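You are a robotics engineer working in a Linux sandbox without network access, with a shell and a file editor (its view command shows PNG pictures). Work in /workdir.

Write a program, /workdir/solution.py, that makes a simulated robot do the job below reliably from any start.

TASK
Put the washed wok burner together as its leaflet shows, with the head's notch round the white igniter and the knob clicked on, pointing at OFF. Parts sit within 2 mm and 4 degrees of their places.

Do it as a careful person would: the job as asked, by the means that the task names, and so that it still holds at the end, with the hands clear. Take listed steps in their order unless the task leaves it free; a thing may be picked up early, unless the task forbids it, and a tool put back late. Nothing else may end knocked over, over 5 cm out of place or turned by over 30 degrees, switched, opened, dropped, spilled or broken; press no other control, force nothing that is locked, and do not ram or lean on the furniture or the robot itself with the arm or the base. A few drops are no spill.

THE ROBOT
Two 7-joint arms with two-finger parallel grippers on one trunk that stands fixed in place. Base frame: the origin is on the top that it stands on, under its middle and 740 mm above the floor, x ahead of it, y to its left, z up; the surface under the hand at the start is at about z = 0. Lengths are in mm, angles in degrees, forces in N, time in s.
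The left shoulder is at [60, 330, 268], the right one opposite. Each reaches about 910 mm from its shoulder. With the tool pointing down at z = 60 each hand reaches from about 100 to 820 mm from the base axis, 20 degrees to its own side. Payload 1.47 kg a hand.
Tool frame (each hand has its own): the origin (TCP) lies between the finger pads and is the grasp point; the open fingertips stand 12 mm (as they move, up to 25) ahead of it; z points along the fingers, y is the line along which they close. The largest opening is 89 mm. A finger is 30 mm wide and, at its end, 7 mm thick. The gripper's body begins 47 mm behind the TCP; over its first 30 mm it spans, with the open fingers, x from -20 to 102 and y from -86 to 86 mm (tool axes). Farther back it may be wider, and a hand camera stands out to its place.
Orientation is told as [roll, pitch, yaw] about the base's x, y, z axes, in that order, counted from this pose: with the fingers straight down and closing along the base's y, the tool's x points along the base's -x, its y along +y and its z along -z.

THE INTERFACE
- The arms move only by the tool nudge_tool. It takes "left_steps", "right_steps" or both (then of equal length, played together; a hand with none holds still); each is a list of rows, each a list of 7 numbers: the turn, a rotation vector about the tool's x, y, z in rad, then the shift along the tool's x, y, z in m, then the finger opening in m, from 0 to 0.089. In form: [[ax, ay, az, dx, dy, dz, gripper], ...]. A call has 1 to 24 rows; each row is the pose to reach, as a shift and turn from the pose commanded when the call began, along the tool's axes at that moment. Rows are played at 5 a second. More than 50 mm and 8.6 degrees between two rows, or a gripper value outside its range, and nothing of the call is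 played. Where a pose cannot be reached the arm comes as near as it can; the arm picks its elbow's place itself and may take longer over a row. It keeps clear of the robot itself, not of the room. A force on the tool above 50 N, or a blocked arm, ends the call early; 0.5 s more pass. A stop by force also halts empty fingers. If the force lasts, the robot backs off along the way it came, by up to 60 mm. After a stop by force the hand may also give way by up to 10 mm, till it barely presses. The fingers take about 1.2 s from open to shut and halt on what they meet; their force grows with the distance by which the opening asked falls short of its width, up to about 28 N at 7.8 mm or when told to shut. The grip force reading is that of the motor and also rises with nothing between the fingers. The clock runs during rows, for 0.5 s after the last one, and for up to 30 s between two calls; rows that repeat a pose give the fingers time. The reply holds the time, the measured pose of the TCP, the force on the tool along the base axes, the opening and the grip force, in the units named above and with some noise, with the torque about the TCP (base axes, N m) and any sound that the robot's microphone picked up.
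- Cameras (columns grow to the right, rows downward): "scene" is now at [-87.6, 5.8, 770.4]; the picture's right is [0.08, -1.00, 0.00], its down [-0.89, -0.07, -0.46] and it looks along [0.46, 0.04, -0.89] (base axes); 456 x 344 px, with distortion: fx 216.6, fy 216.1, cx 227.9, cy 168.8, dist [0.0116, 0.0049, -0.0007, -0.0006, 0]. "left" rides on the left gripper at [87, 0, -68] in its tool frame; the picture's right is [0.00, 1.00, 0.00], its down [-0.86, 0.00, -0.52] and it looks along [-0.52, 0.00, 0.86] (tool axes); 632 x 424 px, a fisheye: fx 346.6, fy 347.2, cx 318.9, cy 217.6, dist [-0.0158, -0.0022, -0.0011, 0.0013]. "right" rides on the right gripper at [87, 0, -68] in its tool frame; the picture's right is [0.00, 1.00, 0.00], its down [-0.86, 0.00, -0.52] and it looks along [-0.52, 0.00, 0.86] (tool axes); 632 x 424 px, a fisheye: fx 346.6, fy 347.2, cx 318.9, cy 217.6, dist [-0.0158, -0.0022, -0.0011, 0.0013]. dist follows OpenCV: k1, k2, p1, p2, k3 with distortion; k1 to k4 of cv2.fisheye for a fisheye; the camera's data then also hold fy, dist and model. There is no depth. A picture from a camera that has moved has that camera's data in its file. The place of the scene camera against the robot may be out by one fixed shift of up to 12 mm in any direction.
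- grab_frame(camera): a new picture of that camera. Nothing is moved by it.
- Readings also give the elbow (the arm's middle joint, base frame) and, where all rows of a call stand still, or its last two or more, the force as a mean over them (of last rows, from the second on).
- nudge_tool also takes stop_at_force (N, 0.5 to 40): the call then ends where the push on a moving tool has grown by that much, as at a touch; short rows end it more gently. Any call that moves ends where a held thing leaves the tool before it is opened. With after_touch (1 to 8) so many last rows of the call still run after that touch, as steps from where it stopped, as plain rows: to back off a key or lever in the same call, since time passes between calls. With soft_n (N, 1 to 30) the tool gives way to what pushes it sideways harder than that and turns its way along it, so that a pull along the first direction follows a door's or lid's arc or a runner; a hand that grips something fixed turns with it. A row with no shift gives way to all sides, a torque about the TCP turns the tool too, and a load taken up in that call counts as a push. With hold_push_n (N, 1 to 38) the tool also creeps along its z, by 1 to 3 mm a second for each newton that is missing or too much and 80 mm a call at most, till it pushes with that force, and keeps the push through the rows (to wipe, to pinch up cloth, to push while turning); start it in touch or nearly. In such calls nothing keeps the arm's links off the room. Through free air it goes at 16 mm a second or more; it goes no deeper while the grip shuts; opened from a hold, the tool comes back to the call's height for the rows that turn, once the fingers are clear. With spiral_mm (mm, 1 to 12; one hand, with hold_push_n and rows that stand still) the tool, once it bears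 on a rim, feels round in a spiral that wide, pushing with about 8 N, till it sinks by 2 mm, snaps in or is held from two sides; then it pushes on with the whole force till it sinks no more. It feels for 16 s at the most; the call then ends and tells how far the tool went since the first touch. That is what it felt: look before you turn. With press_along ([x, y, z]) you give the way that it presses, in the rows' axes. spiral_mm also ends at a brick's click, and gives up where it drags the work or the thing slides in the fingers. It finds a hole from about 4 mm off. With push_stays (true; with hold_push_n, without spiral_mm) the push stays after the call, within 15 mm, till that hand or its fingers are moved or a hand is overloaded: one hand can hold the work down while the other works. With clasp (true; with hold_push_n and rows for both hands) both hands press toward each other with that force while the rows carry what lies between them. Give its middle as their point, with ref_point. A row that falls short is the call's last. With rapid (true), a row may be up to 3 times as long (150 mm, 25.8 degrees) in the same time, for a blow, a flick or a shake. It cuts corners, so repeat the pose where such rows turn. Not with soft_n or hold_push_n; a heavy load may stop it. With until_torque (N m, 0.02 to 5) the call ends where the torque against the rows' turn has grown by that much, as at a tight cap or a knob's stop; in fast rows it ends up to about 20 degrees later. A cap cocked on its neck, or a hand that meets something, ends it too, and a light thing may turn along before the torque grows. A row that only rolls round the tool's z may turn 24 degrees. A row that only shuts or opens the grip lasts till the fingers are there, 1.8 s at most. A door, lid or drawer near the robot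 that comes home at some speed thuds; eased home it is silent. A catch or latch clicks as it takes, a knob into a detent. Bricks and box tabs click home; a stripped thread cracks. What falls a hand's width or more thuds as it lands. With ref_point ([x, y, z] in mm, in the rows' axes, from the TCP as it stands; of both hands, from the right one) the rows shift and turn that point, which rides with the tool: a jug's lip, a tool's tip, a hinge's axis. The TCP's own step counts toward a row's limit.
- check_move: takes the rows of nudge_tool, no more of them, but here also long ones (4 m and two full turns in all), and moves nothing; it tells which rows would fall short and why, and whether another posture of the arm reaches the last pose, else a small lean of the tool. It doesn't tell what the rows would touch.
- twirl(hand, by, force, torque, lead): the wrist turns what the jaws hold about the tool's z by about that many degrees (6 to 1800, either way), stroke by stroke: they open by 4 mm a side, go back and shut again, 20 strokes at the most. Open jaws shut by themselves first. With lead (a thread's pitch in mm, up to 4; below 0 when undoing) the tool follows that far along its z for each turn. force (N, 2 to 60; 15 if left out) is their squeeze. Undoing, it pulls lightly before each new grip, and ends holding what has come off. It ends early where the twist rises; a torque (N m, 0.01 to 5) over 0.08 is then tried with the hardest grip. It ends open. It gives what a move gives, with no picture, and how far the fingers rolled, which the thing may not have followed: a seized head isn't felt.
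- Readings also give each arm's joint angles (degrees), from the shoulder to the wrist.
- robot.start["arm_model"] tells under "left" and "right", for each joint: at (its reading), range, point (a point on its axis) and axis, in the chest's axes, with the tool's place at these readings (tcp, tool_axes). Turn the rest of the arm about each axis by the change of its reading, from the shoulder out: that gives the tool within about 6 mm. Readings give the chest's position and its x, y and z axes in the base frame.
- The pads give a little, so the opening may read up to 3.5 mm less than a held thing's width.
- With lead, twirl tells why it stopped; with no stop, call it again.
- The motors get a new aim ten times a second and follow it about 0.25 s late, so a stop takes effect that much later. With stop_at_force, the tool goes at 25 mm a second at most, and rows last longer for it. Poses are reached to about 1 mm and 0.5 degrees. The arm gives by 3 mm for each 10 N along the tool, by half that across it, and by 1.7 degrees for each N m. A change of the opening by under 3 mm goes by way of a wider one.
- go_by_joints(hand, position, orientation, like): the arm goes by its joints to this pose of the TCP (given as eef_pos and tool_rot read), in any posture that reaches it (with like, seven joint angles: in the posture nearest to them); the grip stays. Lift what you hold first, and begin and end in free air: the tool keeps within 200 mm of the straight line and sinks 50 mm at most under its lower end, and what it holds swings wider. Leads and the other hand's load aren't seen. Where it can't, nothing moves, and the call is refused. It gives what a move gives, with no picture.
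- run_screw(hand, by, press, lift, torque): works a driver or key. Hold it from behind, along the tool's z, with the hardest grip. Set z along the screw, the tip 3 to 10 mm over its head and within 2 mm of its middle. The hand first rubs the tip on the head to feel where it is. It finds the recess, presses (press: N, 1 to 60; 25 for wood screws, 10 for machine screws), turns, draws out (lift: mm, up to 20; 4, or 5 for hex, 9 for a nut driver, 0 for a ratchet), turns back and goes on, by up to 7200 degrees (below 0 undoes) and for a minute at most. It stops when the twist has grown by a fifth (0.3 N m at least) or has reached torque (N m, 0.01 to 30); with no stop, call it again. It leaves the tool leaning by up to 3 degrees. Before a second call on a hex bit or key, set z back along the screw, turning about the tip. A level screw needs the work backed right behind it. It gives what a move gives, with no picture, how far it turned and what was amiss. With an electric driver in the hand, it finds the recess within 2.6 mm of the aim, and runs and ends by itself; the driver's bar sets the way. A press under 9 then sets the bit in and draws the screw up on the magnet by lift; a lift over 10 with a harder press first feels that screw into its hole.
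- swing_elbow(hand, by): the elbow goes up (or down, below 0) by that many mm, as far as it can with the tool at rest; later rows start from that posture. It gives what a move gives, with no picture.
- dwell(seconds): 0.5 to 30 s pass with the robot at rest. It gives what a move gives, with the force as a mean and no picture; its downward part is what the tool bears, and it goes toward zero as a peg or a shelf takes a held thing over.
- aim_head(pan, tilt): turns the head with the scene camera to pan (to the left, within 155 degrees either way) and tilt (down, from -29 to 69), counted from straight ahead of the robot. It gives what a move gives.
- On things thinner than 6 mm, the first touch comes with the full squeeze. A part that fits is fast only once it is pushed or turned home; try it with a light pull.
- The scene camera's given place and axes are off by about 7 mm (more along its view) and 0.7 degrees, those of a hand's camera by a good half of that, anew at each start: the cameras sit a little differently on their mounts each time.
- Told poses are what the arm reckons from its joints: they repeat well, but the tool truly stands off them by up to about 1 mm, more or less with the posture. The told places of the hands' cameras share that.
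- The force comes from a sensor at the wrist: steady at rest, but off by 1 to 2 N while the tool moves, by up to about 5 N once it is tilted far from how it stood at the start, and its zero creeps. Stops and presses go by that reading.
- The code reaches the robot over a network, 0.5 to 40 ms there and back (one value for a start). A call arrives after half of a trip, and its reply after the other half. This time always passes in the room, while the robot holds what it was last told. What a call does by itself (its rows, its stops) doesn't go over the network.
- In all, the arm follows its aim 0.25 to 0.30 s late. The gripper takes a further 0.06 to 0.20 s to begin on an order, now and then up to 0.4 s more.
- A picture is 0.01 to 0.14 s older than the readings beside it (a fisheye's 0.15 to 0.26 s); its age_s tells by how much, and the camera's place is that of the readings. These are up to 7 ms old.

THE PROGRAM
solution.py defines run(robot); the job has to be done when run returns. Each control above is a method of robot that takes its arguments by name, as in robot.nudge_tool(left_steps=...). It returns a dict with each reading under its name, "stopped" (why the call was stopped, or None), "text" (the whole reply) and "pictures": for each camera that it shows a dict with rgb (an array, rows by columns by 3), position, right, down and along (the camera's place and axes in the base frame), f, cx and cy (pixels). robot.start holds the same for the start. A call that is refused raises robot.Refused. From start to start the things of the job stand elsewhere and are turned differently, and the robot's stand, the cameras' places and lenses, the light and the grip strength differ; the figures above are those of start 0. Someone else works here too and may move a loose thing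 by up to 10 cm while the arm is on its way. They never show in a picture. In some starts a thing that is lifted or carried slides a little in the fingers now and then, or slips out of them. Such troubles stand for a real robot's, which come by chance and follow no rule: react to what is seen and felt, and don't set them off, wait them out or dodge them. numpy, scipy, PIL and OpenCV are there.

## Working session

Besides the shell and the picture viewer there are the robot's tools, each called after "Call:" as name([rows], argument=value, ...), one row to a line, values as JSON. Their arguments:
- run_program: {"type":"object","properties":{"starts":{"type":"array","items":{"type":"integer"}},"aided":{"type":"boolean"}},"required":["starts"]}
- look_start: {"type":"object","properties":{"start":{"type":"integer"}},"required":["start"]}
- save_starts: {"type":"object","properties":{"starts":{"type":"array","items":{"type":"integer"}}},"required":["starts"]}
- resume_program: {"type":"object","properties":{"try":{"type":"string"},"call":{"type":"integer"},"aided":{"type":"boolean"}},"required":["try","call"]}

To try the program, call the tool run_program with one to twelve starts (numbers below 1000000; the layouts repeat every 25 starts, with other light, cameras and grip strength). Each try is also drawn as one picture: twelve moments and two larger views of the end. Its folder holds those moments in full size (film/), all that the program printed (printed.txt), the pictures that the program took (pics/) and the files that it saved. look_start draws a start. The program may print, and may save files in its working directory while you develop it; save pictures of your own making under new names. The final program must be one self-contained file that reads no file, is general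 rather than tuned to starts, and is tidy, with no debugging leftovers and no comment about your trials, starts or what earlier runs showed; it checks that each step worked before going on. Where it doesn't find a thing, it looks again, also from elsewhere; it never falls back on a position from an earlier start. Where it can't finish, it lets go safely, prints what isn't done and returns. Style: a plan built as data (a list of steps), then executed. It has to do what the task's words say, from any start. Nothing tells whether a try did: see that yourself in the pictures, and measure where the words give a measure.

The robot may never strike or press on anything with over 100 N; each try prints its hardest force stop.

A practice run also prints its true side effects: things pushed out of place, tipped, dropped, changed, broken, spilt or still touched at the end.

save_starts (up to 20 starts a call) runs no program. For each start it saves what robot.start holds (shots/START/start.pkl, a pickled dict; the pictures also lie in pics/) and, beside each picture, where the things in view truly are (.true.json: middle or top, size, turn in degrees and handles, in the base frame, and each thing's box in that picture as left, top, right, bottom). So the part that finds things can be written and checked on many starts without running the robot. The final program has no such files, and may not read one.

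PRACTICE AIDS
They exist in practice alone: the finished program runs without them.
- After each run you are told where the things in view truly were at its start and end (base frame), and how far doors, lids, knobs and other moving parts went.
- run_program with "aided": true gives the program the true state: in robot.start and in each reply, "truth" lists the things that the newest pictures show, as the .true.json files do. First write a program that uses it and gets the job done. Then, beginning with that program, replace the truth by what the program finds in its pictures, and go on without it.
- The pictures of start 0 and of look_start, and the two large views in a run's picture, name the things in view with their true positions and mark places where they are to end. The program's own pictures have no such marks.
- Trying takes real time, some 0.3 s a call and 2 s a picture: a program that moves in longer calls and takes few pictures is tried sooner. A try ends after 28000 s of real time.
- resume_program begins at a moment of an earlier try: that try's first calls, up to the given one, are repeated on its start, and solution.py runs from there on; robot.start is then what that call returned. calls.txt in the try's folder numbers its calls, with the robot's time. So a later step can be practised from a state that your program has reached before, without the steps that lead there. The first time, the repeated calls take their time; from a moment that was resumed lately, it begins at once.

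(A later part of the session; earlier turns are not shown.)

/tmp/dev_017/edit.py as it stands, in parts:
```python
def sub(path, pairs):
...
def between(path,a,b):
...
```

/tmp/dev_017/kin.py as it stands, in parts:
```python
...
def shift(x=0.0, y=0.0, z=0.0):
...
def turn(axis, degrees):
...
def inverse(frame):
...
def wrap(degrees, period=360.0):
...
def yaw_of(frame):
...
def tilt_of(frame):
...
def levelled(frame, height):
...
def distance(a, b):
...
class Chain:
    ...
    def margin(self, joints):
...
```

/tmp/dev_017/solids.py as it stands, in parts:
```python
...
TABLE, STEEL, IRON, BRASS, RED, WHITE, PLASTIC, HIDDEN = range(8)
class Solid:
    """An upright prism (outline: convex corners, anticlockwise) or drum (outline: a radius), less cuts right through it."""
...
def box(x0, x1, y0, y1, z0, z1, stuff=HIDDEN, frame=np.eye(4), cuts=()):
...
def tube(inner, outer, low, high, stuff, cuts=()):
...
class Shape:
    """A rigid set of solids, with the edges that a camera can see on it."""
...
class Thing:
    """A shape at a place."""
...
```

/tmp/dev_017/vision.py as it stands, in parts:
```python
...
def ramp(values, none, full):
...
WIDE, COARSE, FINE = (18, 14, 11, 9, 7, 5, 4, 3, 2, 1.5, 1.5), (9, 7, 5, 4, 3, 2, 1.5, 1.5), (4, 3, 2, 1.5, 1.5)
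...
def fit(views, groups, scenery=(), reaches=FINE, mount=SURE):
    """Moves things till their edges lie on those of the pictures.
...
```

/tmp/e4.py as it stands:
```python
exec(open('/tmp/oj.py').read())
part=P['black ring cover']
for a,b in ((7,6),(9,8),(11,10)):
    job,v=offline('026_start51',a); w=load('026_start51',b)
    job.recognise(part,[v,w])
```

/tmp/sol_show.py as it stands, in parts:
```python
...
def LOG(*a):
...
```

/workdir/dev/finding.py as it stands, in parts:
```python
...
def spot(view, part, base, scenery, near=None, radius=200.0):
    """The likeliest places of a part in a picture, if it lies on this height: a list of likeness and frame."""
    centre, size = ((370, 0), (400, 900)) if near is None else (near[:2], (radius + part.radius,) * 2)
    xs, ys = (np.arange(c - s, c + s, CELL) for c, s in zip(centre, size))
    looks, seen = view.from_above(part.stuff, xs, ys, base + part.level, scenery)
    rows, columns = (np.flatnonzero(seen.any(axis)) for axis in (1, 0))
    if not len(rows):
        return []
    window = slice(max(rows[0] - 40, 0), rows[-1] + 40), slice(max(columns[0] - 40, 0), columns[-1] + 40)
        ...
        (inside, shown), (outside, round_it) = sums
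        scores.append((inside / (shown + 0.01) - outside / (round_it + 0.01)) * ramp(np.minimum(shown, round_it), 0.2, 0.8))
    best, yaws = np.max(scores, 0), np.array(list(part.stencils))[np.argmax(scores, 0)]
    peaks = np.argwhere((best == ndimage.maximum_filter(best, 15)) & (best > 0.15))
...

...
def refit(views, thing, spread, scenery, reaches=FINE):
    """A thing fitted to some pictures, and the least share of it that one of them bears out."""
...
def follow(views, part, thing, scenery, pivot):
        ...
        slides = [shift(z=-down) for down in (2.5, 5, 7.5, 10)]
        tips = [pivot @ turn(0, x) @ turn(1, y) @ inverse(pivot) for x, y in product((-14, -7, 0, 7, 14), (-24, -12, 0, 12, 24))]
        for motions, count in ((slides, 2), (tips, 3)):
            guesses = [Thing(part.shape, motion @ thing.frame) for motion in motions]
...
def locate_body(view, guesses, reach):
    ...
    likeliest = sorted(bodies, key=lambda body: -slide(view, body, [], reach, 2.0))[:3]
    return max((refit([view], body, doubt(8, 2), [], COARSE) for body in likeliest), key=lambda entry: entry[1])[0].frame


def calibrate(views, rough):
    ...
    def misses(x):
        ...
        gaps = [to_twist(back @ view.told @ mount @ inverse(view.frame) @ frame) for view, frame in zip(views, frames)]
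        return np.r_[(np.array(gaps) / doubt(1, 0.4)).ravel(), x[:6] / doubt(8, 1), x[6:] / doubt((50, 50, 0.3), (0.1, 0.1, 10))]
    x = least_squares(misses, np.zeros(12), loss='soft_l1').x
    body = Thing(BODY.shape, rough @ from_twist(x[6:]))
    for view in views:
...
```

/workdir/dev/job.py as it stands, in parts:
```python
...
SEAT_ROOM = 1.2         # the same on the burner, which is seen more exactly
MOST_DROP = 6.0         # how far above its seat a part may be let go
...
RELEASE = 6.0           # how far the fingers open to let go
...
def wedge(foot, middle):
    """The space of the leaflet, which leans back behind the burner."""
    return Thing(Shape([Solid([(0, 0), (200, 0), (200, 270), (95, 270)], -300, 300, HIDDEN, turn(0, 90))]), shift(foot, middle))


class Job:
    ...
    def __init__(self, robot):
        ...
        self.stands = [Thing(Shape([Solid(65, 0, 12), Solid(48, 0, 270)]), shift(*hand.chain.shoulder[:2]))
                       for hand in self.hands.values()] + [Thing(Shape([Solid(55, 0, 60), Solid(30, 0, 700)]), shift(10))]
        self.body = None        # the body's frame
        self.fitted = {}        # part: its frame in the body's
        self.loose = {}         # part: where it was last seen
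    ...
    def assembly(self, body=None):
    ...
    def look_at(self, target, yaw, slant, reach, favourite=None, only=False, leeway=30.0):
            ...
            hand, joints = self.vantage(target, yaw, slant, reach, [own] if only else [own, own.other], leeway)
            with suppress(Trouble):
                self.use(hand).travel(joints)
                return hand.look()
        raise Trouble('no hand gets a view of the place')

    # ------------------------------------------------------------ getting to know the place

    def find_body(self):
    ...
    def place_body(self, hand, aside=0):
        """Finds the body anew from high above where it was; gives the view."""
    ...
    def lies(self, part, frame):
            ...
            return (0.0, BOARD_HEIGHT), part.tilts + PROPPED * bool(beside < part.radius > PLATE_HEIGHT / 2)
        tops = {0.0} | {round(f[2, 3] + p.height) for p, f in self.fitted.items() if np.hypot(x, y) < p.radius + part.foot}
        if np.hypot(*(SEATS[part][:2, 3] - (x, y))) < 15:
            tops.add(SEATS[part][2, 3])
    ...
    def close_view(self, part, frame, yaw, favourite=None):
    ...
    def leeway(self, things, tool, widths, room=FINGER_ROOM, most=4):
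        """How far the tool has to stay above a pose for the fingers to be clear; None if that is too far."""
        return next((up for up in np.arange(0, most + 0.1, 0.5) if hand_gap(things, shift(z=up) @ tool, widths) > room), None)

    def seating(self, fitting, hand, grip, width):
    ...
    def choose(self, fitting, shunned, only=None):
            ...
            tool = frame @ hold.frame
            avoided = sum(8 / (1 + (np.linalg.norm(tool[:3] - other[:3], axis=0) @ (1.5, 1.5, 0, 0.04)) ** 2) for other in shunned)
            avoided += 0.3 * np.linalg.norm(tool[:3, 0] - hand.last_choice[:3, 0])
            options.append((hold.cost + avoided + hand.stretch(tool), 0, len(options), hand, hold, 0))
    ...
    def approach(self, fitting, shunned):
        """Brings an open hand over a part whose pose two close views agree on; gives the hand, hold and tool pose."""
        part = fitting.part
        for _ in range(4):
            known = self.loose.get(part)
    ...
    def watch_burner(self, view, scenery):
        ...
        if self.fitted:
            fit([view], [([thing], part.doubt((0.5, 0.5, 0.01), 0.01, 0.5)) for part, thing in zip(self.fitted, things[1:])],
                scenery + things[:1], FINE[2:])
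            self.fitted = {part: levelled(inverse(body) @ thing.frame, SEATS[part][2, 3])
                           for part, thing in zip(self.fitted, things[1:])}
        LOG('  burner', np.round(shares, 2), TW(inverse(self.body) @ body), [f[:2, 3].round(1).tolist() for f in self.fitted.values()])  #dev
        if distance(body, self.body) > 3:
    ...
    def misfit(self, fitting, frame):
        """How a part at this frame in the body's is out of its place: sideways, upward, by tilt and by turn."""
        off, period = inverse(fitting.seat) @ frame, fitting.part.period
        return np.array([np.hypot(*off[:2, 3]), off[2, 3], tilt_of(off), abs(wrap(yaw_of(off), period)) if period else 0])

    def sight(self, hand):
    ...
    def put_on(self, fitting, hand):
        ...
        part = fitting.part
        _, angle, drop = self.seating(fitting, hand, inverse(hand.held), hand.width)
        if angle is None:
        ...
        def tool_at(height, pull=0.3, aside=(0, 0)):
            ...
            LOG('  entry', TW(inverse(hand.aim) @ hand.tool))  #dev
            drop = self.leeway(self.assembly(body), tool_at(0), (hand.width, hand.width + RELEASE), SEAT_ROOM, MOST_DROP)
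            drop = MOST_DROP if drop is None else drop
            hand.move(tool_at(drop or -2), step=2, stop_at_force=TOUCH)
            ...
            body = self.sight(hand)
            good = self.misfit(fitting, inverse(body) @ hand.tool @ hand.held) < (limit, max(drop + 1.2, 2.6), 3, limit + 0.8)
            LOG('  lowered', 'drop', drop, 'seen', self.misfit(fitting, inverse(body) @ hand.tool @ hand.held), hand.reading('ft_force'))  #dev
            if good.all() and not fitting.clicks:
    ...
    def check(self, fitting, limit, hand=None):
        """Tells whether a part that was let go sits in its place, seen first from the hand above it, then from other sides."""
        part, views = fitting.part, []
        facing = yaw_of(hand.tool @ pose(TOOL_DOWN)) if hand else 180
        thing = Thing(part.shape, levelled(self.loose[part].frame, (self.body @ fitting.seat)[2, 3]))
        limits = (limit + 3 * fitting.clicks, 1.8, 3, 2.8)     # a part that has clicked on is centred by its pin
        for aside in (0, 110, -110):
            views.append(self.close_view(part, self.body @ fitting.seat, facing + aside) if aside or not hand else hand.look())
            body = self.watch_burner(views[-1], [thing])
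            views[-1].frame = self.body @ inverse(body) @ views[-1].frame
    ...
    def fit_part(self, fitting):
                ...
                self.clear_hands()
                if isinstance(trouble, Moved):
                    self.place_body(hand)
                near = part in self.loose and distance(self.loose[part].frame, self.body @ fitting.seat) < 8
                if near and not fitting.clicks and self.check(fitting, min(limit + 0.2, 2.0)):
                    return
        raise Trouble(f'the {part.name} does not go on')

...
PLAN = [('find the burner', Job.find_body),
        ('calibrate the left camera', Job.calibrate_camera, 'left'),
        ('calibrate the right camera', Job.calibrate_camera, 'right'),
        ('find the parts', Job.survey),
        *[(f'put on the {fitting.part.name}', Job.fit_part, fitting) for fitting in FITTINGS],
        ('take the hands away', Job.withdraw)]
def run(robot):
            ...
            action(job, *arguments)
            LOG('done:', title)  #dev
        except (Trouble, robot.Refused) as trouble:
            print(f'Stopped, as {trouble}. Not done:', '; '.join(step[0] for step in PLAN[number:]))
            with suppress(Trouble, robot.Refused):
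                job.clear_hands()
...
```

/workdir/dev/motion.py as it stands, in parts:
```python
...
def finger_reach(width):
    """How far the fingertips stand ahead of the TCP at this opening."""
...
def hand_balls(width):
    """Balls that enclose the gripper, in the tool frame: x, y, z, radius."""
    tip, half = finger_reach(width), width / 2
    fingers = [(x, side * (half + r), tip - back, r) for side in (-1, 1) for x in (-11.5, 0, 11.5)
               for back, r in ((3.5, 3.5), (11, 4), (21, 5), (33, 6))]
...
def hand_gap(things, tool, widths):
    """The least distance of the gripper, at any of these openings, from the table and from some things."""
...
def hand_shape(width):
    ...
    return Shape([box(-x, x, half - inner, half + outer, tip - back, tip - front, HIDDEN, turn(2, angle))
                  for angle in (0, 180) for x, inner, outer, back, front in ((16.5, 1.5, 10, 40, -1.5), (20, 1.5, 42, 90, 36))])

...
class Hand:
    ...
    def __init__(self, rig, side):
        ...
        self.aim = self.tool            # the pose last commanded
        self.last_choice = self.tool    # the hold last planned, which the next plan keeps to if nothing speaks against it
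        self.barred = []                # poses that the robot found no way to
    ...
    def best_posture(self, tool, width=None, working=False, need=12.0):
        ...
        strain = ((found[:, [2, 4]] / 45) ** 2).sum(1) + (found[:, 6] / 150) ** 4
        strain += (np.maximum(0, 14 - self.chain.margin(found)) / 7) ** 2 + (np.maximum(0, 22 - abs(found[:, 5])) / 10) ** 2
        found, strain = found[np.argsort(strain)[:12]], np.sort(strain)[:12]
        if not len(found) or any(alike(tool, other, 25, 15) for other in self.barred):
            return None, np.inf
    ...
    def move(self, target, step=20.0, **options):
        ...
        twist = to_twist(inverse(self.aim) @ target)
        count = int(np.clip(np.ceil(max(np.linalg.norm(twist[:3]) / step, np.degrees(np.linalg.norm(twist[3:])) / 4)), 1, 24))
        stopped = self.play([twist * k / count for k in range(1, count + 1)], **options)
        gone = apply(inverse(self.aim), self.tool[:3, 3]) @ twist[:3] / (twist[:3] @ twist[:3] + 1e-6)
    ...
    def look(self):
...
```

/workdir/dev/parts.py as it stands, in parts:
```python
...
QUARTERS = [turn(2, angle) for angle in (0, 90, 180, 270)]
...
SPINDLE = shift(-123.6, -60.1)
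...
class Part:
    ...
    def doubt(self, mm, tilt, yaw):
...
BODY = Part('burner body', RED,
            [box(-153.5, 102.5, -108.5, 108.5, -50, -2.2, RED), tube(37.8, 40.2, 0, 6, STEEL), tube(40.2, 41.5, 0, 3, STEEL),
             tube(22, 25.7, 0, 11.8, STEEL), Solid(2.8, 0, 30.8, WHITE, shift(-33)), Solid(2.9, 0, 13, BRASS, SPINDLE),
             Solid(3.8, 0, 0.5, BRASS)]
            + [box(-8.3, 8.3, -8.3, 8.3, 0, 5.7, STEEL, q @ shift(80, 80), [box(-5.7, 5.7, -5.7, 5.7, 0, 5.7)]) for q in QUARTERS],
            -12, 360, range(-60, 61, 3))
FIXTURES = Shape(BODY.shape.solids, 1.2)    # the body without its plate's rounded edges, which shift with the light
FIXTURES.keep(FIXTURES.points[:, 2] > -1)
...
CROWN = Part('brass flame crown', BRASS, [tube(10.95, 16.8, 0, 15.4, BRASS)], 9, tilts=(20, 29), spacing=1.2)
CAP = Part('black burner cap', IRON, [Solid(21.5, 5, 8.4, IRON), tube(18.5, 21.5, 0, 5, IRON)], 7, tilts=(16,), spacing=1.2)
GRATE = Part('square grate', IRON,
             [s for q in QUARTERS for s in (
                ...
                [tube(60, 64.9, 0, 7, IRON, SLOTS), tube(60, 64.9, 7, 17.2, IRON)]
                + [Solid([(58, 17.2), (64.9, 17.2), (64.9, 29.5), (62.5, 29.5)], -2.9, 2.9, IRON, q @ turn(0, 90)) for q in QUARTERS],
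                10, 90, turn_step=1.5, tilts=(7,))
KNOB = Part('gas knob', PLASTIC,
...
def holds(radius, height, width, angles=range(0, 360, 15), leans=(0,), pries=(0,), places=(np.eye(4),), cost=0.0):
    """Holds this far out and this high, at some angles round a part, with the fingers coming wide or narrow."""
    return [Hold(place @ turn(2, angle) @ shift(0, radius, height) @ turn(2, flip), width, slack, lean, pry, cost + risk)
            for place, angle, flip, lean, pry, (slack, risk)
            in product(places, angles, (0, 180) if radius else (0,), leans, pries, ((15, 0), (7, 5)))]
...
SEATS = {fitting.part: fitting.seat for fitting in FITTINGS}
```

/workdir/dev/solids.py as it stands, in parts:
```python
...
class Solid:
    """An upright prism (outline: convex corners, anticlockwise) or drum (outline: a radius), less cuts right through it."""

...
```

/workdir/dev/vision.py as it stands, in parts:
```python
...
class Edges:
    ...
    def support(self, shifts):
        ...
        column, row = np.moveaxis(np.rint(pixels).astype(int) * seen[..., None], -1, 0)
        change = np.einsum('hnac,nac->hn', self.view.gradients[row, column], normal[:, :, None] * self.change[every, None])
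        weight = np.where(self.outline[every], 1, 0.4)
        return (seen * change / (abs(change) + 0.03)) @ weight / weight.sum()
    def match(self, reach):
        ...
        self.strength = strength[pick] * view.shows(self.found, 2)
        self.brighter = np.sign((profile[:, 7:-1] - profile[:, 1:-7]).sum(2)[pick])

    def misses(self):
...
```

```bash
cd /workdir && python3 - <<'E'
import sys
sys.path.insert(0,'dev')
from edit import sub, between
sub('dev/solids.py',[('"""An upright prism (outline: convex corners, anticlockwise) or drum (outline: a radius), less cuts right through it."""',
 '"""An upright prism (outline: convex corners, anticlockwise) or drum (outline: a radius), less some through cuts."""')])
sub('dev/vision.py',[("""        change = np.einsum('hnac,nac->hn', self.view.gradients[row, column], normal[:, :, None] * self.change[every, None])
""","""        expected = normal[:, :, None] * self.change[every, None]
        change = np.einsum('hnac,nac->hn', self.view.gradients[row, column], expected)
"""),("""        self.brighter = np.sign((profile[:, 7:-1] - profile[:, 1:-7]).sum(2)[pick])
""","")])
sub('dev/motion.py',[("""    tip, half = finger_reach(width), width / 2
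    return Shape([box(""","""    tip, half, blocks = finger_reach(width), width / 2, ((16.5, 1.5, 10, 40, -1.5), (20, 1.5, 42, 90, 36))
    return Shape([box("""),("in ((16.5, 1.5, 10, 40, -1.5), (20, 1.5, 42, 90, 36))])","in blocks])"),
("# the hold last planned, which the next plan keeps to if nothing speaks against it","# the hold last planned, which the next plan keeps to if it can"),
("""        strain += (np.maximum(0, 14 - self.chain.margin(found)) / 7) ** 2 + (np.maximum(0, 22 - abs(found[:, 5])) / 10) ** 2
""","""        strain += (np.maximum(0, 14 - self.chain.margin(found)) / 7) ** 2
        strain += (np.maximum(0, 22 - abs(found[:, 5])) / 10) ** 2
"""),
("""        count = int(np.clip(np.ceil(max(np.linalg.norm(twist[:3]) / step, np.degrees(np.linalg.norm(twist[3:])) / 4)), 1, 24))
""","""        length, angle = np.linalg.norm(twist[:3]), np.degrees(np.linalg.norm(twist[3:]))
        count = int(np.clip(np.ceil(max(length / step, angle / 4)), 1, 24))
""")])
sub('dev/parts.py',[(between('dev/parts.py',"            [box(-153.5","            -12, 360"),
"""            [box(-153.5, 102.5, -108.5, 108.5, -50, -2.2, RED), tube(37.8, 40.2, 0, 6, STEEL),
             tube(40.2, 41.5, 0, 3, STEEL), tube(22, 25.7, 0, 11.8, STEEL), Solid(2.8, 0, 30.8, WHITE, shift(-33)),
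             Solid(2.9, 0, 13, BRASS, SPINDLE), Solid(3.8, 0, 0.5, BRASS)]
            + [box(-8.3, 8.3, -8.3, 8.3, 0, 5.7, STEEL, q @ shift(80, 80), [box(-5.7, 5.7, -5.7, 5.7, 0, 5.7)])
               for q in QUARTERS],
"""),
("tube(18.5, 21.5, 0, 5, IRON)], 7, tilts","tube(18.5, 21.5, 0, 5, IRON)],\n           7, tilts"),
("""                + [Solid([(58, 17.2), (64.9, 17.2), (64.9, 29.5), (62.5, 29.5)], -2.9, 2.9, IRON, q @ turn(0, 90)) for q in QUARTERS],
""","""                + [Solid(PRONG, -2.9, 2.9, IRON, q @ turn(0, 90)) for q in QUARTERS],
"""),
("SLOTS = ","PRONG = [(58, 17.2), (64.9, 17.2), (64.9, 29.5), (62.5, 29.5)]\nSLOTS = "),
("""@ turn(2, flip), width, slack, lean, pry, cost + risk)""","""@ turn(2, flip),
                 width, slack, lean, pry, cost + risk)""")])
sub('dev/finding.py',[("""        scores.append((inside / (shown + 0.01) - outside / (round_it + 0.01)) * ramp(np.minimum(shown, round_it), 0.2, 0.8))
""","""        contrast = inside / (shown + 0.01) - outside / (round_it + 0.01)
        scores.append(contrast * ramp(np.minimum(shown, round_it), 0.2, 0.8))
"""),
("@ inverse(pivot) for x, y in product((-14","@ inverse(pivot)\n                for x, y in product((-14"),
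("""    return max((refit([view], body, doubt(8, 2), [], COARSE) for body in likeliest), key=lambda entry: entry[1])[0].frame
""","""    results = [refit([view], body, doubt(8, 2), [], COARSE) for body in likeliest]
    return max(results, key=lambda entry: entry[1])[0].frame
"""),
("""        return np.r_[(np.array(gaps) / doubt(1, 0.4)).ravel(), x[:6] / doubt(8, 1), x[6:] / doubt((50, 50, 0.3), (0.1, 0.1, 10))]
""","""        return np.r_[(np.array(gaps) / doubt(1, 0.4)).ravel(), x[:6] / doubt(8, 1),
                     x[6:] / doubt((50, 50, 0.3), (0.1, 0.1, 10))]
""")])
sub('dev/job.py',[("""    return Thing(Shape([Solid([(0, 0), (200, 0), (200, 270), (95, 270)], -300, 300, HIDDEN, turn(0, 90))]), shift(foot, middle))
""","""    profile = [(0, 0), (200, 0), (200, 270), (95, 270)]
    return Thing(Shape([Solid(profile, -300, 300, HIDDEN, turn(0, 90))]), shift(foot, middle))
"""),
("""                       for hand in self.hands.values()] + [Thing(Shape([Solid(55, 0, 60), Solid(30, 0, 700)]), shift(10))]
""","""                       for hand in self.hands.values()]
        self.stands.append(Thing(Shape([Solid(55, 0, 60), Solid(30, 0, 700)]), shift(10)))
"""),
("""        self.fitted = {}  ""","""        self.ceiling = None     # the height at which a load clears the burner
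        self.fitted = {}  """),
("for p, f in self.fitted.items() if np.hypot(x, y) <","for p, f in self.fitted.items()\n                        if np.hypot(x, y) <"),
("""        return next((up for up in np.arange(0, most + 0.1, 0.5) if hand_gap(things, shift(z=up) @ tool, widths) > room), None)
""","""        heights = np.arange(0, most + 0.1, 0.5)
        return next((up for up in heights if hand_gap(things, shift(z=up) @ tool, widths) > room), None)
"""),
("** 2) for other in shunned)","** 2)\n                          for other in shunned)"),
("""            fit([view], [([thing], part.doubt((0.5, 0.5, 0.01), 0.01, 0.5)) for part, thing in zip(self.fitted, things[1:])],
                scenery + things[:1], FINE[2:])
            self.fitted = {part: levelled(inverse(body) @ thing.frame, SEATS[part][2, 3])
                           for part, thing in zip(self.fitted, things[1:])}
""","""            parts = list(zip(self.fitted, things[1:]))
            groups = [([thing], part.doubt((0.5, 0.5, 0.01), 0.01, 0.5)) for part, thing in parts]
            fit([view], groups, scenery + things[:1], FINE[2:])
            self.fitted = {part: levelled(inverse(body) @ thing.frame, SEATS[part][2, 3]) for part, thing in parts}
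"""),
("""        return np.array([np.hypot(*off[:2, 3]), off[2, 3], tilt_of(off), abs(wrap(yaw_of(off), period)) if period else 0])
""","""        twist = abs(wrap(yaw_of(off), period)) if period else 0
        return np.array([np.hypot(*off[:2, 3]), off[2, 3], tilt_of(off), twist])
"""),
("""        part = fitting.part
        _, angle, drop =""","""        _, angle, drop ="""),
("""            drop = self.leeway(self.assembly(body), tool_at(0), (hand.width, hand.width + RELEASE), SEAT_ROOM, MOST_DROP)
""","""            widths = hand.width, hand.width + RELEASE
            drop = self.leeway(self.assembly(body), tool_at(0), widths, SEAT_ROOM, MOST_DROP)
"""),
("""            good = self.misfit(fitting, inverse(body) @ hand.tool @ hand.held) < (limit, max(drop + 1.2, 2.6), 3, limit + 0.8)
""","""            out = self.misfit(fitting, inverse(body) @ hand.tool @ hand.held)
            good = out < (limit, max(drop + 1.2, 2.6), 3, limit + 0.8)
"""),
("Tells whether a part that was let go sits in its place, seen first from the hand above it, then from other sides.","Tells whether a part that was let go sits in its place, seen from the hand above it or from other sides."),
("""            views.append(self.close_view(part, self.body @ fitting.seat, facing + aside) if aside or not hand else hand.look())
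""","""            views.append(hand.look() if hand and not aside else self.close_view(part, seat, facing + aside))
"""),
("""        part, views = fitting.part, []
        facing =""","""        part, seat, views = fitting.part, self.body @ fitting.seat, []
        facing ="""),
("levelled(self.loose[part].frame, (self.body @ fitting.seat)[2, 3]))","levelled(self.loose[part].frame, seat[2, 3]))"),
("""                if isinstance(trouble, Moved):
                    self.place_body(hand)
                near = part in self.loose and distance(self.loose[part].frame, self.body @ fitting.seat) < 8
                if near and not fitting.clicks and self.check(fitting, min(limit + 0.2, 2.0)):
                    return
""","""                with suppress(Trouble):
                    if isinstance(trouble, Moved):
                        self.place_body(hand)
                    near = part in self.loose and distance(self.loose[part].frame, self.body @ fitting.seat) < 8
                    if near and not fitting.clicks and self.check(fitting, min(limit + 0.2, 2.0)):
                        return
"""),
("""            LOG('done:', title)  #dev
""","""            LOG('done:', title)  #dev
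"""),
("""            print(f'Stopped, as {trouble}. Not done:', '; '.join(step[0] for step in PLAN[number:]))
""","""            print(f'Could not {title}, as {trouble}. Not done:', '; '.join(step[0] for step in PLAN[number:]))
"""),
])
s=open('dev/kin.py').read()
open('dev/kin.py','w').write('"""Puts the wok burner together: finds each part with the hand cameras, seats it by eye and touch, and checks it."""\n'+s)
E
python3 dev/build.py && awk 'length>121{print FNR": "length}' solution.py; python3 -c "import solution" && python3 dev/t_plan.py 0 1 && python3 /tmp/e4.py; rm -rf __pycache__; cp solution.py /tmp/final_a.py
```

```text
0 pan:r c0 s0.1 seat0.0 d0 0.2s | head:l(FAR) c3 s0.3 seat0.6 d0 0.3s | ring:l c0 s0.0 seat6.3 d2 1.5s | cover:r(FAR) c4 s0.0 seat4.7 d1 1.4s | crown:l c3 s0.5 seat2.4 d0 0.5s | cap:l c0 s0.1 seat3.7 d0 1.1s | grate:l c0 s0.0 seat0.6 d0 0.1s | ring:r c0 s0.0 seat2.6 d0 0.7s | knob:l(FAR) c3 s0.8 seat2.5 d0 0.2s
1 pan:r c0 s0.0 seat0.0 d0 0.2s | head:l(FAR) c0 s0.0 seat0.4 d0 0.2s | ring:l c0 s0.1 seat6.2 d2 2.4s | cover:r(FAR) c4 s3.6 seat4.7 d1 1.1s | crown:l c0 s0.0 seat2.1 d0 0.4s | cap:l c0 s1.4 seat3.7 d0 1.2s | grate:l c0 s0.0 seat0.6 d0 0.1s | ring:r c0 s0.1 seat2.6 d0 0.6s | knob:l(FAR) c0 s0.0 seat0.0 d0 0.0s
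  recognise black ring cover 2 0.76 at [365.4 219.9  41.6] t43.1 y0.2 | ERR [-0.7  0.3  0.3] yaw 0.0 true tilt 43
  recognise black ring cover 2 0.78 at [365.4 220.   41.5] t43.1 y0.8 | ERR [-0.7  0.4  0.1] yaw 0.0 true tilt 43
  recognise black ring cover 2 0.78 at [365.4 220.   41.5] t43.1 y1.5 | ERR [-0.6  0.4  0.1] yaw 0.0 true tilt 43
```

Call:
run_program(starts=[20,21,22,23,24,56,58,60,61,62,63,68])

```text
start 20: the program ran to its end; ended at 525 s after 344 calls; force stops 0; side effects: none; picture: runs/028_start20/film.png
truly, at the start (base frame, mm): wok burner body middle [346.0, 24.0, 44.0], turned -90.0 degrees; drip pan middle [407.0, -233.0, 17.0], turned 121.0 degrees; burner head middle [199.0, -173.0, 22.0], turned 144.0 degrees; large brass flame ring middle [219.0, 507.0, 16.0], turned -176.0 degrees; black ring cover middle [220.0, 342.0, 14.0], turned -66.0 degrees; small brass flame crown middle [308.0, 234.0, 17.0], turned -94.0 degrees; small black burner cap middle [457.0, 291.0, 14.0], turned -41.0 degrees; square iron grate middle [475.0, 472.0, 32.0], turned 81.0 degrees; iron wok ring middle [418.0, -459.0, 23.0], turned 50.0 degrees; gas knob middle [229.0, -359.0, 23.0], turned -152.0 degrees; burner board middle [372.0, -275.0, 5.0], turned -90.0 degrees; wok burner leaflet middle [642.0, 40.0, 133.0], turned -90.0 degrees; grate board middle [356.0, 385.0, 5.0], turned -94.0 degrees
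truly, at the end (base frame, mm): wok burner body middle [346.0, 24.0, 44.0], turned -90.0 degrees; drip pan middle [364.0, 25.0, 63.0], turned 61.0 degrees; burner head middle [364.0, 24.0, 72.0], turned -91.0 degrees; large brass flame ring middle [364.0, 24.0, 84.0], turned 94.0 degrees; black ring cover middle [364.0, 25.0, 89.0], turned -96.0 degrees; small black burner cap middle [364.0, 25.0, 92.0], turned -101.0 degrees; square iron grate middle [363.0, 25.0, 83.0], turned -90.0 degrees; iron wok ring middle [364.0, 24.0, 118.0], turned -180.0 degrees; gas knob middle [241.0, -36.0, 71.0], turned -89.0 degrees

start 21: the program ran to its end; ended at 532 s after 350 calls; force stops 0; side effects: none; picture: runs/028_start21/film.png
truly, at the start (base frame, mm): wok burner body middle [277.0, 93.0, 44.0], turned -84.0 degrees; drip pan middle [375.0, -172.0, 17.0], turned -88.0 degrees; burner head middle [167.0, -145.0, 22.0], turned 83.0 degrees; large brass flame ring middle [260.0, 607.0, 12.0], turned 89.0 degrees; black ring cover middle [271.0, 437.0, 14.0], turned 121.0 degrees; small brass flame crown middle [220.0, 273.0, 17.0], turned 77.0 degrees; small black burner cap middle [312.0, 265.0, 14.0], turned 150.0 degrees; square iron grate middle [465.0, 504.0, 32.0], turned 100.0 degrees; iron wok ring middle [372.0, -407.0, 24.0], turned -103.0 degrees; gas knob middle [259.0, -260.0, 23.0], turned -68.0 degrees; burner board middle [347.0, -240.0, 5.0], turned -89.0 degrees; wok burner leaflet middle [647.0, 104.0, 133.0], turned -91.0 degrees; grate board middle [372.0, 405.0, 5.0], turned -90.0 degrees
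truly, at the end (base frame, mm): wok burner body middle [277.0, 93.0, 44.0], turned -84.0 degrees; drip pan middle [295.0, 95.0, 63.0], turned -65.0 degrees; burner head middle [294.0, 95.0, 72.0], turned -84.0 degrees; large brass flame ring middle [295.0, 95.0, 84.0], turned 109.0 degrees; black ring cover middle [295.0, 95.0, 89.0], turned 98.0 degrees; small black burner cap middle [295.0, 95.0, 92.0], turned 111.0 degrees; square iron grate middle [294.0, 95.0, 83.0], turned 6.0 degrees; iron wok ring middle [294.0, 96.0, 118.0], turned -84.0 degrees; gas knob middle [179.0, 22.0, 71.0], turned -83.0 degrees
Trying again with the drip pan, as the fingers met something beside it.

start 22: the program ran to its end; ended at 598 s after 375 calls; force stops 0; side effects: none; picture: runs/028_start22/film.png
truly, at the start (base frame, mm): wok burner body middle [340.0, -12.0, 44.0], turned -90.0 degrees; drip pan middle [402.0, -224.0, 17.0], turned -91.0 degrees; burner head middle [238.0, -233.0, 26.0], turned -1.0 degrees; large brass flame ring middle [204.0, 376.0, 14.0], turned -96.0 degrees; black ring cover middle [299.0, 193.0, 14.0], turned 157.0 degrees; small brass flame crown middle [109.0, 97.0, 8.0], turned 40.0 degrees; small black burner cap middle [546.0, 277.0, 11.0], turned 19.0 degrees; square iron grate middle [472.0, 438.0, 32.0], turned -113.0 degrees; iron wok ring middle [381.0, -487.0, 24.0], turned -6.0 degrees; gas knob middle [249.0, -430.0, 23.0], turned 45.0 degrees; wok burner leaflet middle [642.0, -10.0, 133.0], turned -90.0 degrees; grate board middle [372.0, 305.0, 5.0], turned -90.0 degrees; burner board middle [332.0, -335.0, 5.0], turned -91.0 degrees
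truly, at the end (base frame, mm): wok burner body middle [340.0, -12.0, 44.0], turned -90.0 degrees; drip pan middle [357.0, -11.0, 63.0], turned -60.0 degrees; burner head middle [357.0, -11.0, 72.0], turned -89.0 degrees; large brass flame ring middle [357.0, -11.0, 84.0], turned -20.0 degrees; black ring cover middle [358.0, -11.0, 89.0], turned -145.0 degrees; small black burner cap middle [358.0, -12.0, 92.0], turned -178.0 degrees; square iron grate middle [357.0, -13.0, 83.0], turned 180.0 degrees; iron wok ring middle [357.0, -12.0, 118.0], turned 0.0 degrees; gas knob middle [234.0, -71.0, 71.0], turned -89.0 degrees
Trying again with the black ring cover, as it slipped out of the fingers.

start 23: the program ran to its end; ended at 551 s after 366 calls; force stops 0; side effects: none; picture: runs/028_start23/film.png
truly, at the start (base frame, mm): wok burner body middle [317.0, 135.0, 44.0], turned -93.0 degrees; drip pan middle [405.0, -101.0, 17.0], turned -91.0 degrees; burner head middle [142.0, -146.0, 17.0], turned -7.0 degrees; large brass flame ring middle [220.0, 622.0, 16.0], turned -21.0 degrees; black ring cover middle [220.0, 384.0, 14.0], turned 22.0 degrees; small brass flame crown middle [331.0, 305.0, 17.0], turned -147.0 degrees; small black burner cap middle [450.0, 338.0, 14.0], turned 137.0 degrees; square iron grate middle [486.0, 589.0, 32.0], turned 13.0 degrees; iron wok ring middle [407.0, -340.0, 24.0], turned -25.0 degrees; gas knob middle [280.0, -220.0, 23.0], turned 96.0 degrees; grate board middle [338.0, 469.0, 5.0], turned -94.0 degrees; wok burner leaflet middle [640.0, 83.0, 133.0], turned -89.0 degrees; burner board middle [333.0, -188.0, 5.0], turned -91.0 degrees
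truly, at the end (base frame, mm): wok burner body middle [317.0, 135.0, 44.0], turned -93.0 degrees; drip pan middle [335.0, 134.0, 63.0], turned -125.0 degrees; burner head middle [335.0, 134.0, 72.0], turned -92.0 degrees; large brass flame ring middle [334.0, 134.0, 84.0], turned -69.0 degrees; black ring cover middle [334.0, 134.0, 89.0], turned 95.0 degrees; small brass flame crown middle [335.0, 134.0, 85.0], turned -147.0 degrees; small black burner cap middle [335.0, 134.0, 92.0], turned -166.0 degrees; square iron grate middle [334.0, 134.0, 83.0], turned -3.0 degrees; iron wok ring middle [334.0, 135.0, 118.0], turned -3.0 degrees; gas knob middle [209.0, 80.0, 71.0], turned -93.0 degrees
Trying again with the square grate, as it slipped out of the fingers.

start 24: the program ran to its end; ended at 526 s after 343 calls; force stops 0; side effects: none; picture: runs/028_start24/film.png
truly, at the start (base frame, mm): wok burner body middle [350.0, -63.0, 44.0], turned -91.0 degrees; drip pan middle [412.0, -319.0, 17.0], turned -176.0 degrees; burner head middle [204.0, -405.0, 26.0], turned -98.0 degrees; large brass flame ring middle [269.0, 463.0, 12.0], turned -12.0 degrees; black ring cover middle [295.0, 156.0, 14.0], turned -43.0 degrees; small brass flame crown middle [303.0, 317.0, 17.0], turned 163.0 degrees; small black burner cap middle [67.0, 131.0, 5.0], turned 11.0 degrees; square iron grate middle [468.0, 378.0, 32.0], turned -130.0 degrees; iron wok ring middle [492.0, -512.0, 24.0], turned -95.0 degrees; gas knob middle [268.0, -505.0, 23.0], turned 7.0 degrees; wok burner leaflet middle [645.0, -51.0, 133.0], turned -89.0 degrees; burner board middle [348.0, -424.0, 5.0], turned -89.0 degrees; grate board middle [372.0, 255.0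, 5.0], turned -90.0 degrees
truly, at the end (base frame, mm): wok burner body middle [350.0, -63.0, 44.0], turned -91.0 degrees; drip pan middle [367.0, -64.0, 63.0], turned -146.0 degrees; burner head middle [368.0, -64.0, 72.0], turned -90.0 degrees; large brass flame ring middle [367.0, -64.0, 84.0], turned -87.0 degrees; black ring cover middle [368.0, -64.0, 89.0], turned -88.0 degrees; small brass flame crown middle [368.0, -63.0, 85.0], turned 147.0 degrees; small black burner cap middle [368.0, -64.0, 92.0], turned 9.0 degrees; square iron grate middle [368.0, -64.0, 83.0], turned -91.0 degrees; iron wok ring middle [368.0, -63.0, 118.0], turned -1.0 degrees; gas knob middle [243.0, -122.0, 71.0], turned -91.0 degrees

start 56: the program ran to its end; ended at 631 s after 414 calls; force stops 0; side effects: none; picture: runs/028_start56/film.png
truly, at the start (base frame, mm): wok burner body middle [344.0, 44.0, 44.0], turned -88.0 degrees; drip pan middle [362.0, -201.0, 17.0], turned 101.0 degrees; burner head middle [202.0, -148.0, 26.0], turned 91.0 degrees; large brass flame ring middle [198.0, 513.0, 16.0], turned 109.0 degrees; black ring cover middle [226.0, 375.0, 14.0], turned 80.0 degrees; small brass flame crown middle [148.0, 170.0, 8.0], turned 27.0 degrees; small black burner cap middle [386.0, 225.0, 14.0], turned -173.0 degrees; square iron grate middle [489.0, 436.0, 32.0], turned 46.0 degrees; iron wok ring middle [318.0, -453.0, 24.0], turned -110.0 degrees; gas knob middle [219.0, -315.0, 23.0], turned 49.0 degrees; burner board middle [338.0, -291.0, 5.0], turned -94.0 degrees; wok burner leaflet middle [640.0, 52.0, 133.0], turned -89.0 degrees; grate board middle [340.0, 365.0, 5.0], turned -97.0 degrees
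truly, at the end (base frame, mm): wok burner body middle [344.0, 44.0, 44.0], turned -88.0 degrees; drip pan middle [362.0, 44.0, 63.0], turned 74.0 degrees; burner head middle [362.0, 45.0, 72.0], turned -88.0 degrees; large brass flame ring middle [362.0, 44.0, 84.0], turned 80.0 degrees; black ring cover middle [363.0, 45.0, 89.0], turned 81.0 degrees; small brass flame crown middle [362.0, 45.0, 85.0], turned 1.0 degrees; small black burner cap middle [362.0, 45.0, 92.0], turned 99.0 degrees; square iron grate middle [360.0, 44.0, 83.0], turned 2.0 degrees; iron wok ring middle [361.0, 45.0, 118.0], turned -88.0 degrees; gas knob middle [241.0, -20.0, 71.0], turned -86.0 degrees
Trying again with the wok ring, as it slipped out of the fingers.

start 58: the program ran to its end; ended at 503 s after 331 calls; force stops 0; side effects: none; picture: runs/028_start58/film.png
truly, at the start (base frame, mm): wok burner body middle [304.0, 31.0, 44.0], turned -92.0 degrees; drip pan middle [442.0, -187.0, 17.0], turned -90.0 degrees; burner head middle [196.0, -182.0, 22.0], turned -149.0 degrees; large brass flame ring middle [218.0, 475.0, 16.0], turned 150.0 degrees; black ring cover middle [213.0, 239.0, 14.0], turned -19.0 degrees; small brass flame crown middle [334.0, 295.0, 17.0], turned -146.0 degrees; small black burner cap middle [397.0, 228.0, 14.0], turned 42.0 degrees; square iron grate middle [449.0, 473.0, 32.0], turned 45.0 degrees; iron wok ring middle [493.0, -370.0, 24.0], turned 130.0 degrees; gas knob middle [312.0, -375.0, 23.0], turned -156.0 degrees; burner board middle [372.0, -275.0, 5.0], turned -90.0 degrees; grate board middle [350.0, 362.0, 5.0], turned -89.0 degrees; wok burner leaflet middle [651.0, 26.0, 133.0], turned -90.0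 degrees
truly, at the end (base frame, mm): wok burner body middle [304.0, 31.0, 44.0], turned -92.0 degrees; drip pan middle [322.0, 31.0, 63.0], turned -153.0 degrees; burner head middle [321.0, 31.0, 72.0], turned -91.0 degrees; large brass flame ring middle [321.0, 31.0, 84.0], turned -107.0 degrees; black ring cover middle [322.0, 31.0, 89.0], turned -171.0 degrees; small brass flame crown middle [322.0, 31.0, 85.0], turned 152.0 degrees; small black burner cap middle [322.0, 30.0, 92.0], turned -65.0 degrees; square iron grate middle [321.0, 30.0, 83.0], turned -92.0 degrees; iron wok ring middle [322.0, 30.0, 118.0], turned 88.0 degrees; gas knob middle [197.0, -25.0, 71.0], turned -92.0 degrees

start 60: the program ran to its end; ended at 560 s after 373 calls; force stops 0; side effects: none; picture: runs/028_start60/film.png
truly, at the start (base frame, mm): wok burner body middle [364.0, 44.0, 44.0], turned -88.0 degrees; drip pan middle [412.0, -237.0, 17.0], turned -98.0 degrees; burner head middle [211.0, -172.0, 26.0], turned 158.0 degrees; large brass flame ring middle [246.0, 546.0, 13.0], turned -102.0 degrees; black ring cover middle [293.0, 394.0, 14.0], turned 163.0 degrees; small brass flame crown middle [244.0, 231.0, 17.0], turned 147.0 degrees; small black burner cap middle [490.0, 278.0, 14.0], turned -156.0 degrees; square iron grate middle [493.0, 470.0, 32.0], turned -144.0 degrees; iron wok ring middle [351.0, -414.0, 24.0], turned -121.0 degrees; gas knob middle [221.0, -396.0, 23.0], turned -63.0 degrees; burner board middle [330.0, -315.0, 5.0], turned -98.0 degrees; grate board middle [352.0, 359.0, 5.0], turned -87.0 degrees; wok burner leaflet middle [645.0, 85.0, 133.0], turned -89.0 degrees
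truly, at the end (base frame, mm): wok burner body middle [364.0, 44.0, 44.0], turned -88.0 degrees; drip pan middle [382.0, 45.0, 63.0], turned -126.0 degrees; burner head middle [382.0, 44.0, 72.0], turned -88.0 degrees; large brass flame ring middle [383.0, 45.0, 84.0], turned 109.0 degrees; black ring cover middle [382.0, 45.0, 89.0], turned 104.0 degrees; small brass flame crown middle [382.0, 45.0, 85.0], turned 149.0 degrees; small black burner cap middle [382.0, 44.0, 92.0], turned -140.0 degrees; square iron grate middle [382.0, 45.0, 83.0], turned -88.0 degrees; iron wok ring middle [382.0, 45.0, 118.0], turned -88.0 degrees; gas knob middle [261.0, -20.0, 71.0], turned -87.0 degrees

start 61: the program ran to its end; ended at 531 s after 345 calls; force stops 0; side effects: none; picture: runs/028_start61/film.png
truly, at the start (base frame, mm): wok burner body middle [310.0, 81.0, 44.0], turned -92.0 degrees; drip pan middle [417.0, -143.0, 17.0], turned -86.0 degrees; burner head middle [220.0, -190.0, 26.0], turned 90.0 degrees; large brass flame ring middle [214.0, 531.0, 16.0], turned 19.0 degrees; black ring cover middle [212.0, 359.0, 14.0], turned 16.0 degrees; small brass flame crown middle [194.0, 245.0, 13.0], turned -110.0 degrees; small black burner cap middle [382.0, 266.0, 14.0], turned 47.0 degrees; square iron grate middle [497.0, 534.0, 32.0], turned 85.0 degrees; iron wok ring middle [474.0, -395.0, 22.0], turned 15.0 degrees; gas knob middle [300.0, -311.0, 23.0], turned -159.0 degrees; burner board middle [353.0, -235.0, 5.0], turned -86.0 degrees; wok burner leaflet middle [637.0, 110.0, 133.0], turned -90.0 degrees; grate board middle [359.0, 425.0, 5.0], turned -89.0 degrees
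truly, at the end (base frame, mm): wok burner body middle [310.0, 81.0, 44.0], turned -92.0 degrees; drip pan middle [328.0, 80.0, 63.0], turned -101.0 degrees; burner head middle [328.0, 81.0, 72.0], turned -91.0 degrees; large brass flame ring middle [329.0, 80.0, 84.0], turned -73.0 degrees; black ring cover middle [329.0, 81.0, 89.0], turned 1.0 degrees; small brass flame crown middle [328.0, 81.0, 85.0], turned -98.0 degrees; small black burner cap middle [329.0, 80.0, 92.0], turned 15.0 degrees; square iron grate middle [327.0, 80.0, 83.0], turned -92.0 degrees; iron wok ring middle [327.0, 81.0, 118.0], turned -2.0 degrees; gas knob middle [203.0, 24.0, 71.0], turned -91.0 degrees

start 62: the program ran to its end; ended at 515 s after 331 calls; force stops 0; side effects: none; picture: runs/028_start62/film.png
truly, at the start (base frame, mm): wok burner body middle [331.0, 90.0, 44.0], turned -90.0 degrees; drip pan middle [400.0, -187.0, 17.0], turned -94.0 degrees; burner head middle [238.0, -143.0, 26.0], turned 108.0 degrees; large brass flame ring middle [191.0, 602.0, 12.0], turned 69.0 degrees; black ring cover middle [320.0, 323.0, 14.0], turned 175.0 degrees; small brass flame crown middle [502.0, 200.0, 8.0], turned 95.0 degrees; small black burner cap middle [480.0, 327.0, 14.0], turned -75.0 degrees; square iron grate middle [424.0, 516.0, 32.0], turned -114.0 degrees; iron wok ring middle [401.0, -399.0, 24.0], turned 21.0 degrees; gas knob middle [221.0, -372.0, 23.0], turned 154.0 degrees; grate board middle [350.0, 418.0, 5.0], turned -87.0 degrees; wok burner leaflet middle [643.0, 88.0, 133.0], turned -92.0 degrees; burner board middle [324.0, -270.0, 5.0], turned -94.0 degrees
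truly, at the end (base frame, mm): wok burner body middle [331.0, 90.0, 44.0], turned -90.0 degrees; drip pan middle [349.0, 91.0, 63.0], turned -92.0 degrees; burner head middle [349.0, 91.0, 72.0], turned -91.0 degrees; large brass flame ring middle [349.0, 91.0, 84.0], turned -112.0 degrees; black ring cover middle [349.0, 91.0, 89.0], turned 174.0 degrees; small brass flame crown middle [350.0, 90.0, 85.0], turned -176.0 degrees; small black burner cap middle [349.0, 90.0, 92.0], turned -15.0 degrees; square iron grate middle [349.0, 90.0, 83.0], turned -180.0 degrees; iron wok ring middle [350.0, 90.0, 118.0], turned 90.0 degrees; gas knob middle [226.0, 30.0, 71.0], turned -90.0 degrees

start 63: the program ran to its end; ended at 635 s after 422 calls; force stops 0; side effects: none; picture: runs/028_start63/film.png
truly, at the start (base frame, mm): wok burner body middle [356.0, 50.0, 44.0], turned -92.0 degrees; drip pan middle [429.0, -197.0, 17.0], turned -90.0 degrees; burner head middle [199.0, -235.0, 26.0], turned -103.0 degrees; large brass flame ring middle [288.0, 540.0, 14.0], turned 154.0 degrees; black ring cover middle [221.0, 371.0, 14.0], turned 147.0 degrees; small brass flame crown middle [344.0, 357.0, 17.0], turned -87.0 degrees; small black burner cap middle [432.0, 223.0, 14.0], turned 152.0 degrees; square iron grate middle [526.0, 432.0, 32.0], turned 24.0 degrees; iron wok ring middle [509.0, -404.0, 23.0], turned -58.0 degrees; gas knob middle [211.0, -341.0, 23.0], turned 147.0 degrees; burner board middle [359.0, -286.0, 5.0], turned -90.0 degrees; wok burner leaflet middle [647.0, 51.0, 133.0], turned -89.0 degrees; grate board middle [361.0, 362.0, 5.0], turned -88.0 degrees
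truly, at the end (base frame, mm): wok burner body middle [356.0, 50.0, 44.0], turned -92.0 degrees; drip pan middle [374.0, 50.0, 63.0], turned -106.0 degrees; burner head middle [373.0, 51.0, 72.0], turned -92.0 degrees; large brass flame ring middle [373.0, 51.0, 84.0], turned 17.0 degrees; black ring cover middle [374.0, 50.0, 89.0], turned 59.0 degrees; small brass flame crown middle [374.0, 50.0, 85.0], turned -8.0 degrees; small black burner cap middle [374.0, 50.0, 92.0], turned 146.0 degrees; square iron grate middle [373.0, 50.0, 83.0], turned -2.0 degrees; iron wok ring middle [373.0, 50.0, 118.0], turned -2.0 degrees; gas knob middle [248.0, -6.0, 71.0], turned -92.0 degrees
Trying again with the brass flame crown, as it slipped out of the fingers.

start 68: the program ran to its end; ended at 569 s after 385 calls; force stops 0; side effects: none; picture: runs/028_start68/film.png
truly, at the start (base frame, mm): wok burner body middle [337.0, 139.0, 44.0], turned -88.0 degrees; drip pan middle [437.0, -76.0, 17.0], turned 5.0 degrees; burner head middle [192.0, -105.0, 22.0], turned 64.0 degrees; large brass flame ring middle [231.0, 634.0, 16.0], turned 84.0 degrees; black ring cover middle [224.0, 382.0, 14.0], turned -142.0 degrees; small brass flame crown middle [457.0, 423.0, 17.0], turned -21.0 degrees; small black burner cap middle [414.0, 320.0, 14.0], turned -45.0 degrees; square iron grate middle [393.0, 586.0, 32.0], turned 85.0 degrees; iron wok ring middle [507.0, -251.0, 24.0], turned -103.0 degrees; gas knob middle [304.0, -297.0, 23.0], turned -122.0 degrees; grate board middle [341.0, 475.0, 5.0], turned -90.0 degrees; wok burner leaflet middle [644.0, 168.0, 133.0], turned -90.0 degrees; burner board middle [368.0, -172.0, 5.0],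 turned -91.0 degrees
truly, at the end (base frame, mm): wok burner body middle [337.0, 139.0, 44.0], turned -88.0 degrees; drip pan middle [354.0, 140.0, 63.0], turned -23.0 degrees; burner head middle [355.0, 140.0, 72.0], turned -88.0 degrees; large brass flame ring middle [356.0, 140.0, 84.0], turned -95.0 degrees; black ring cover middle [356.0, 139.0, 89.0], turned -82.0 degrees; small brass flame crown middle [356.0, 140.0, 85.0], turned -94.0 degrees; small black burner cap middle [356.0, 140.0, 92.0], turned -88.0 degrees; square iron grate middle [355.0, 140.0, 83.0], turned -88.0 degrees; iron wok ring middle [355.0, 141.0, 118.0], turned -88.0 degrees; gas knob middle [234.0, 75.0, 71.0], turned -88.0 degrees
```

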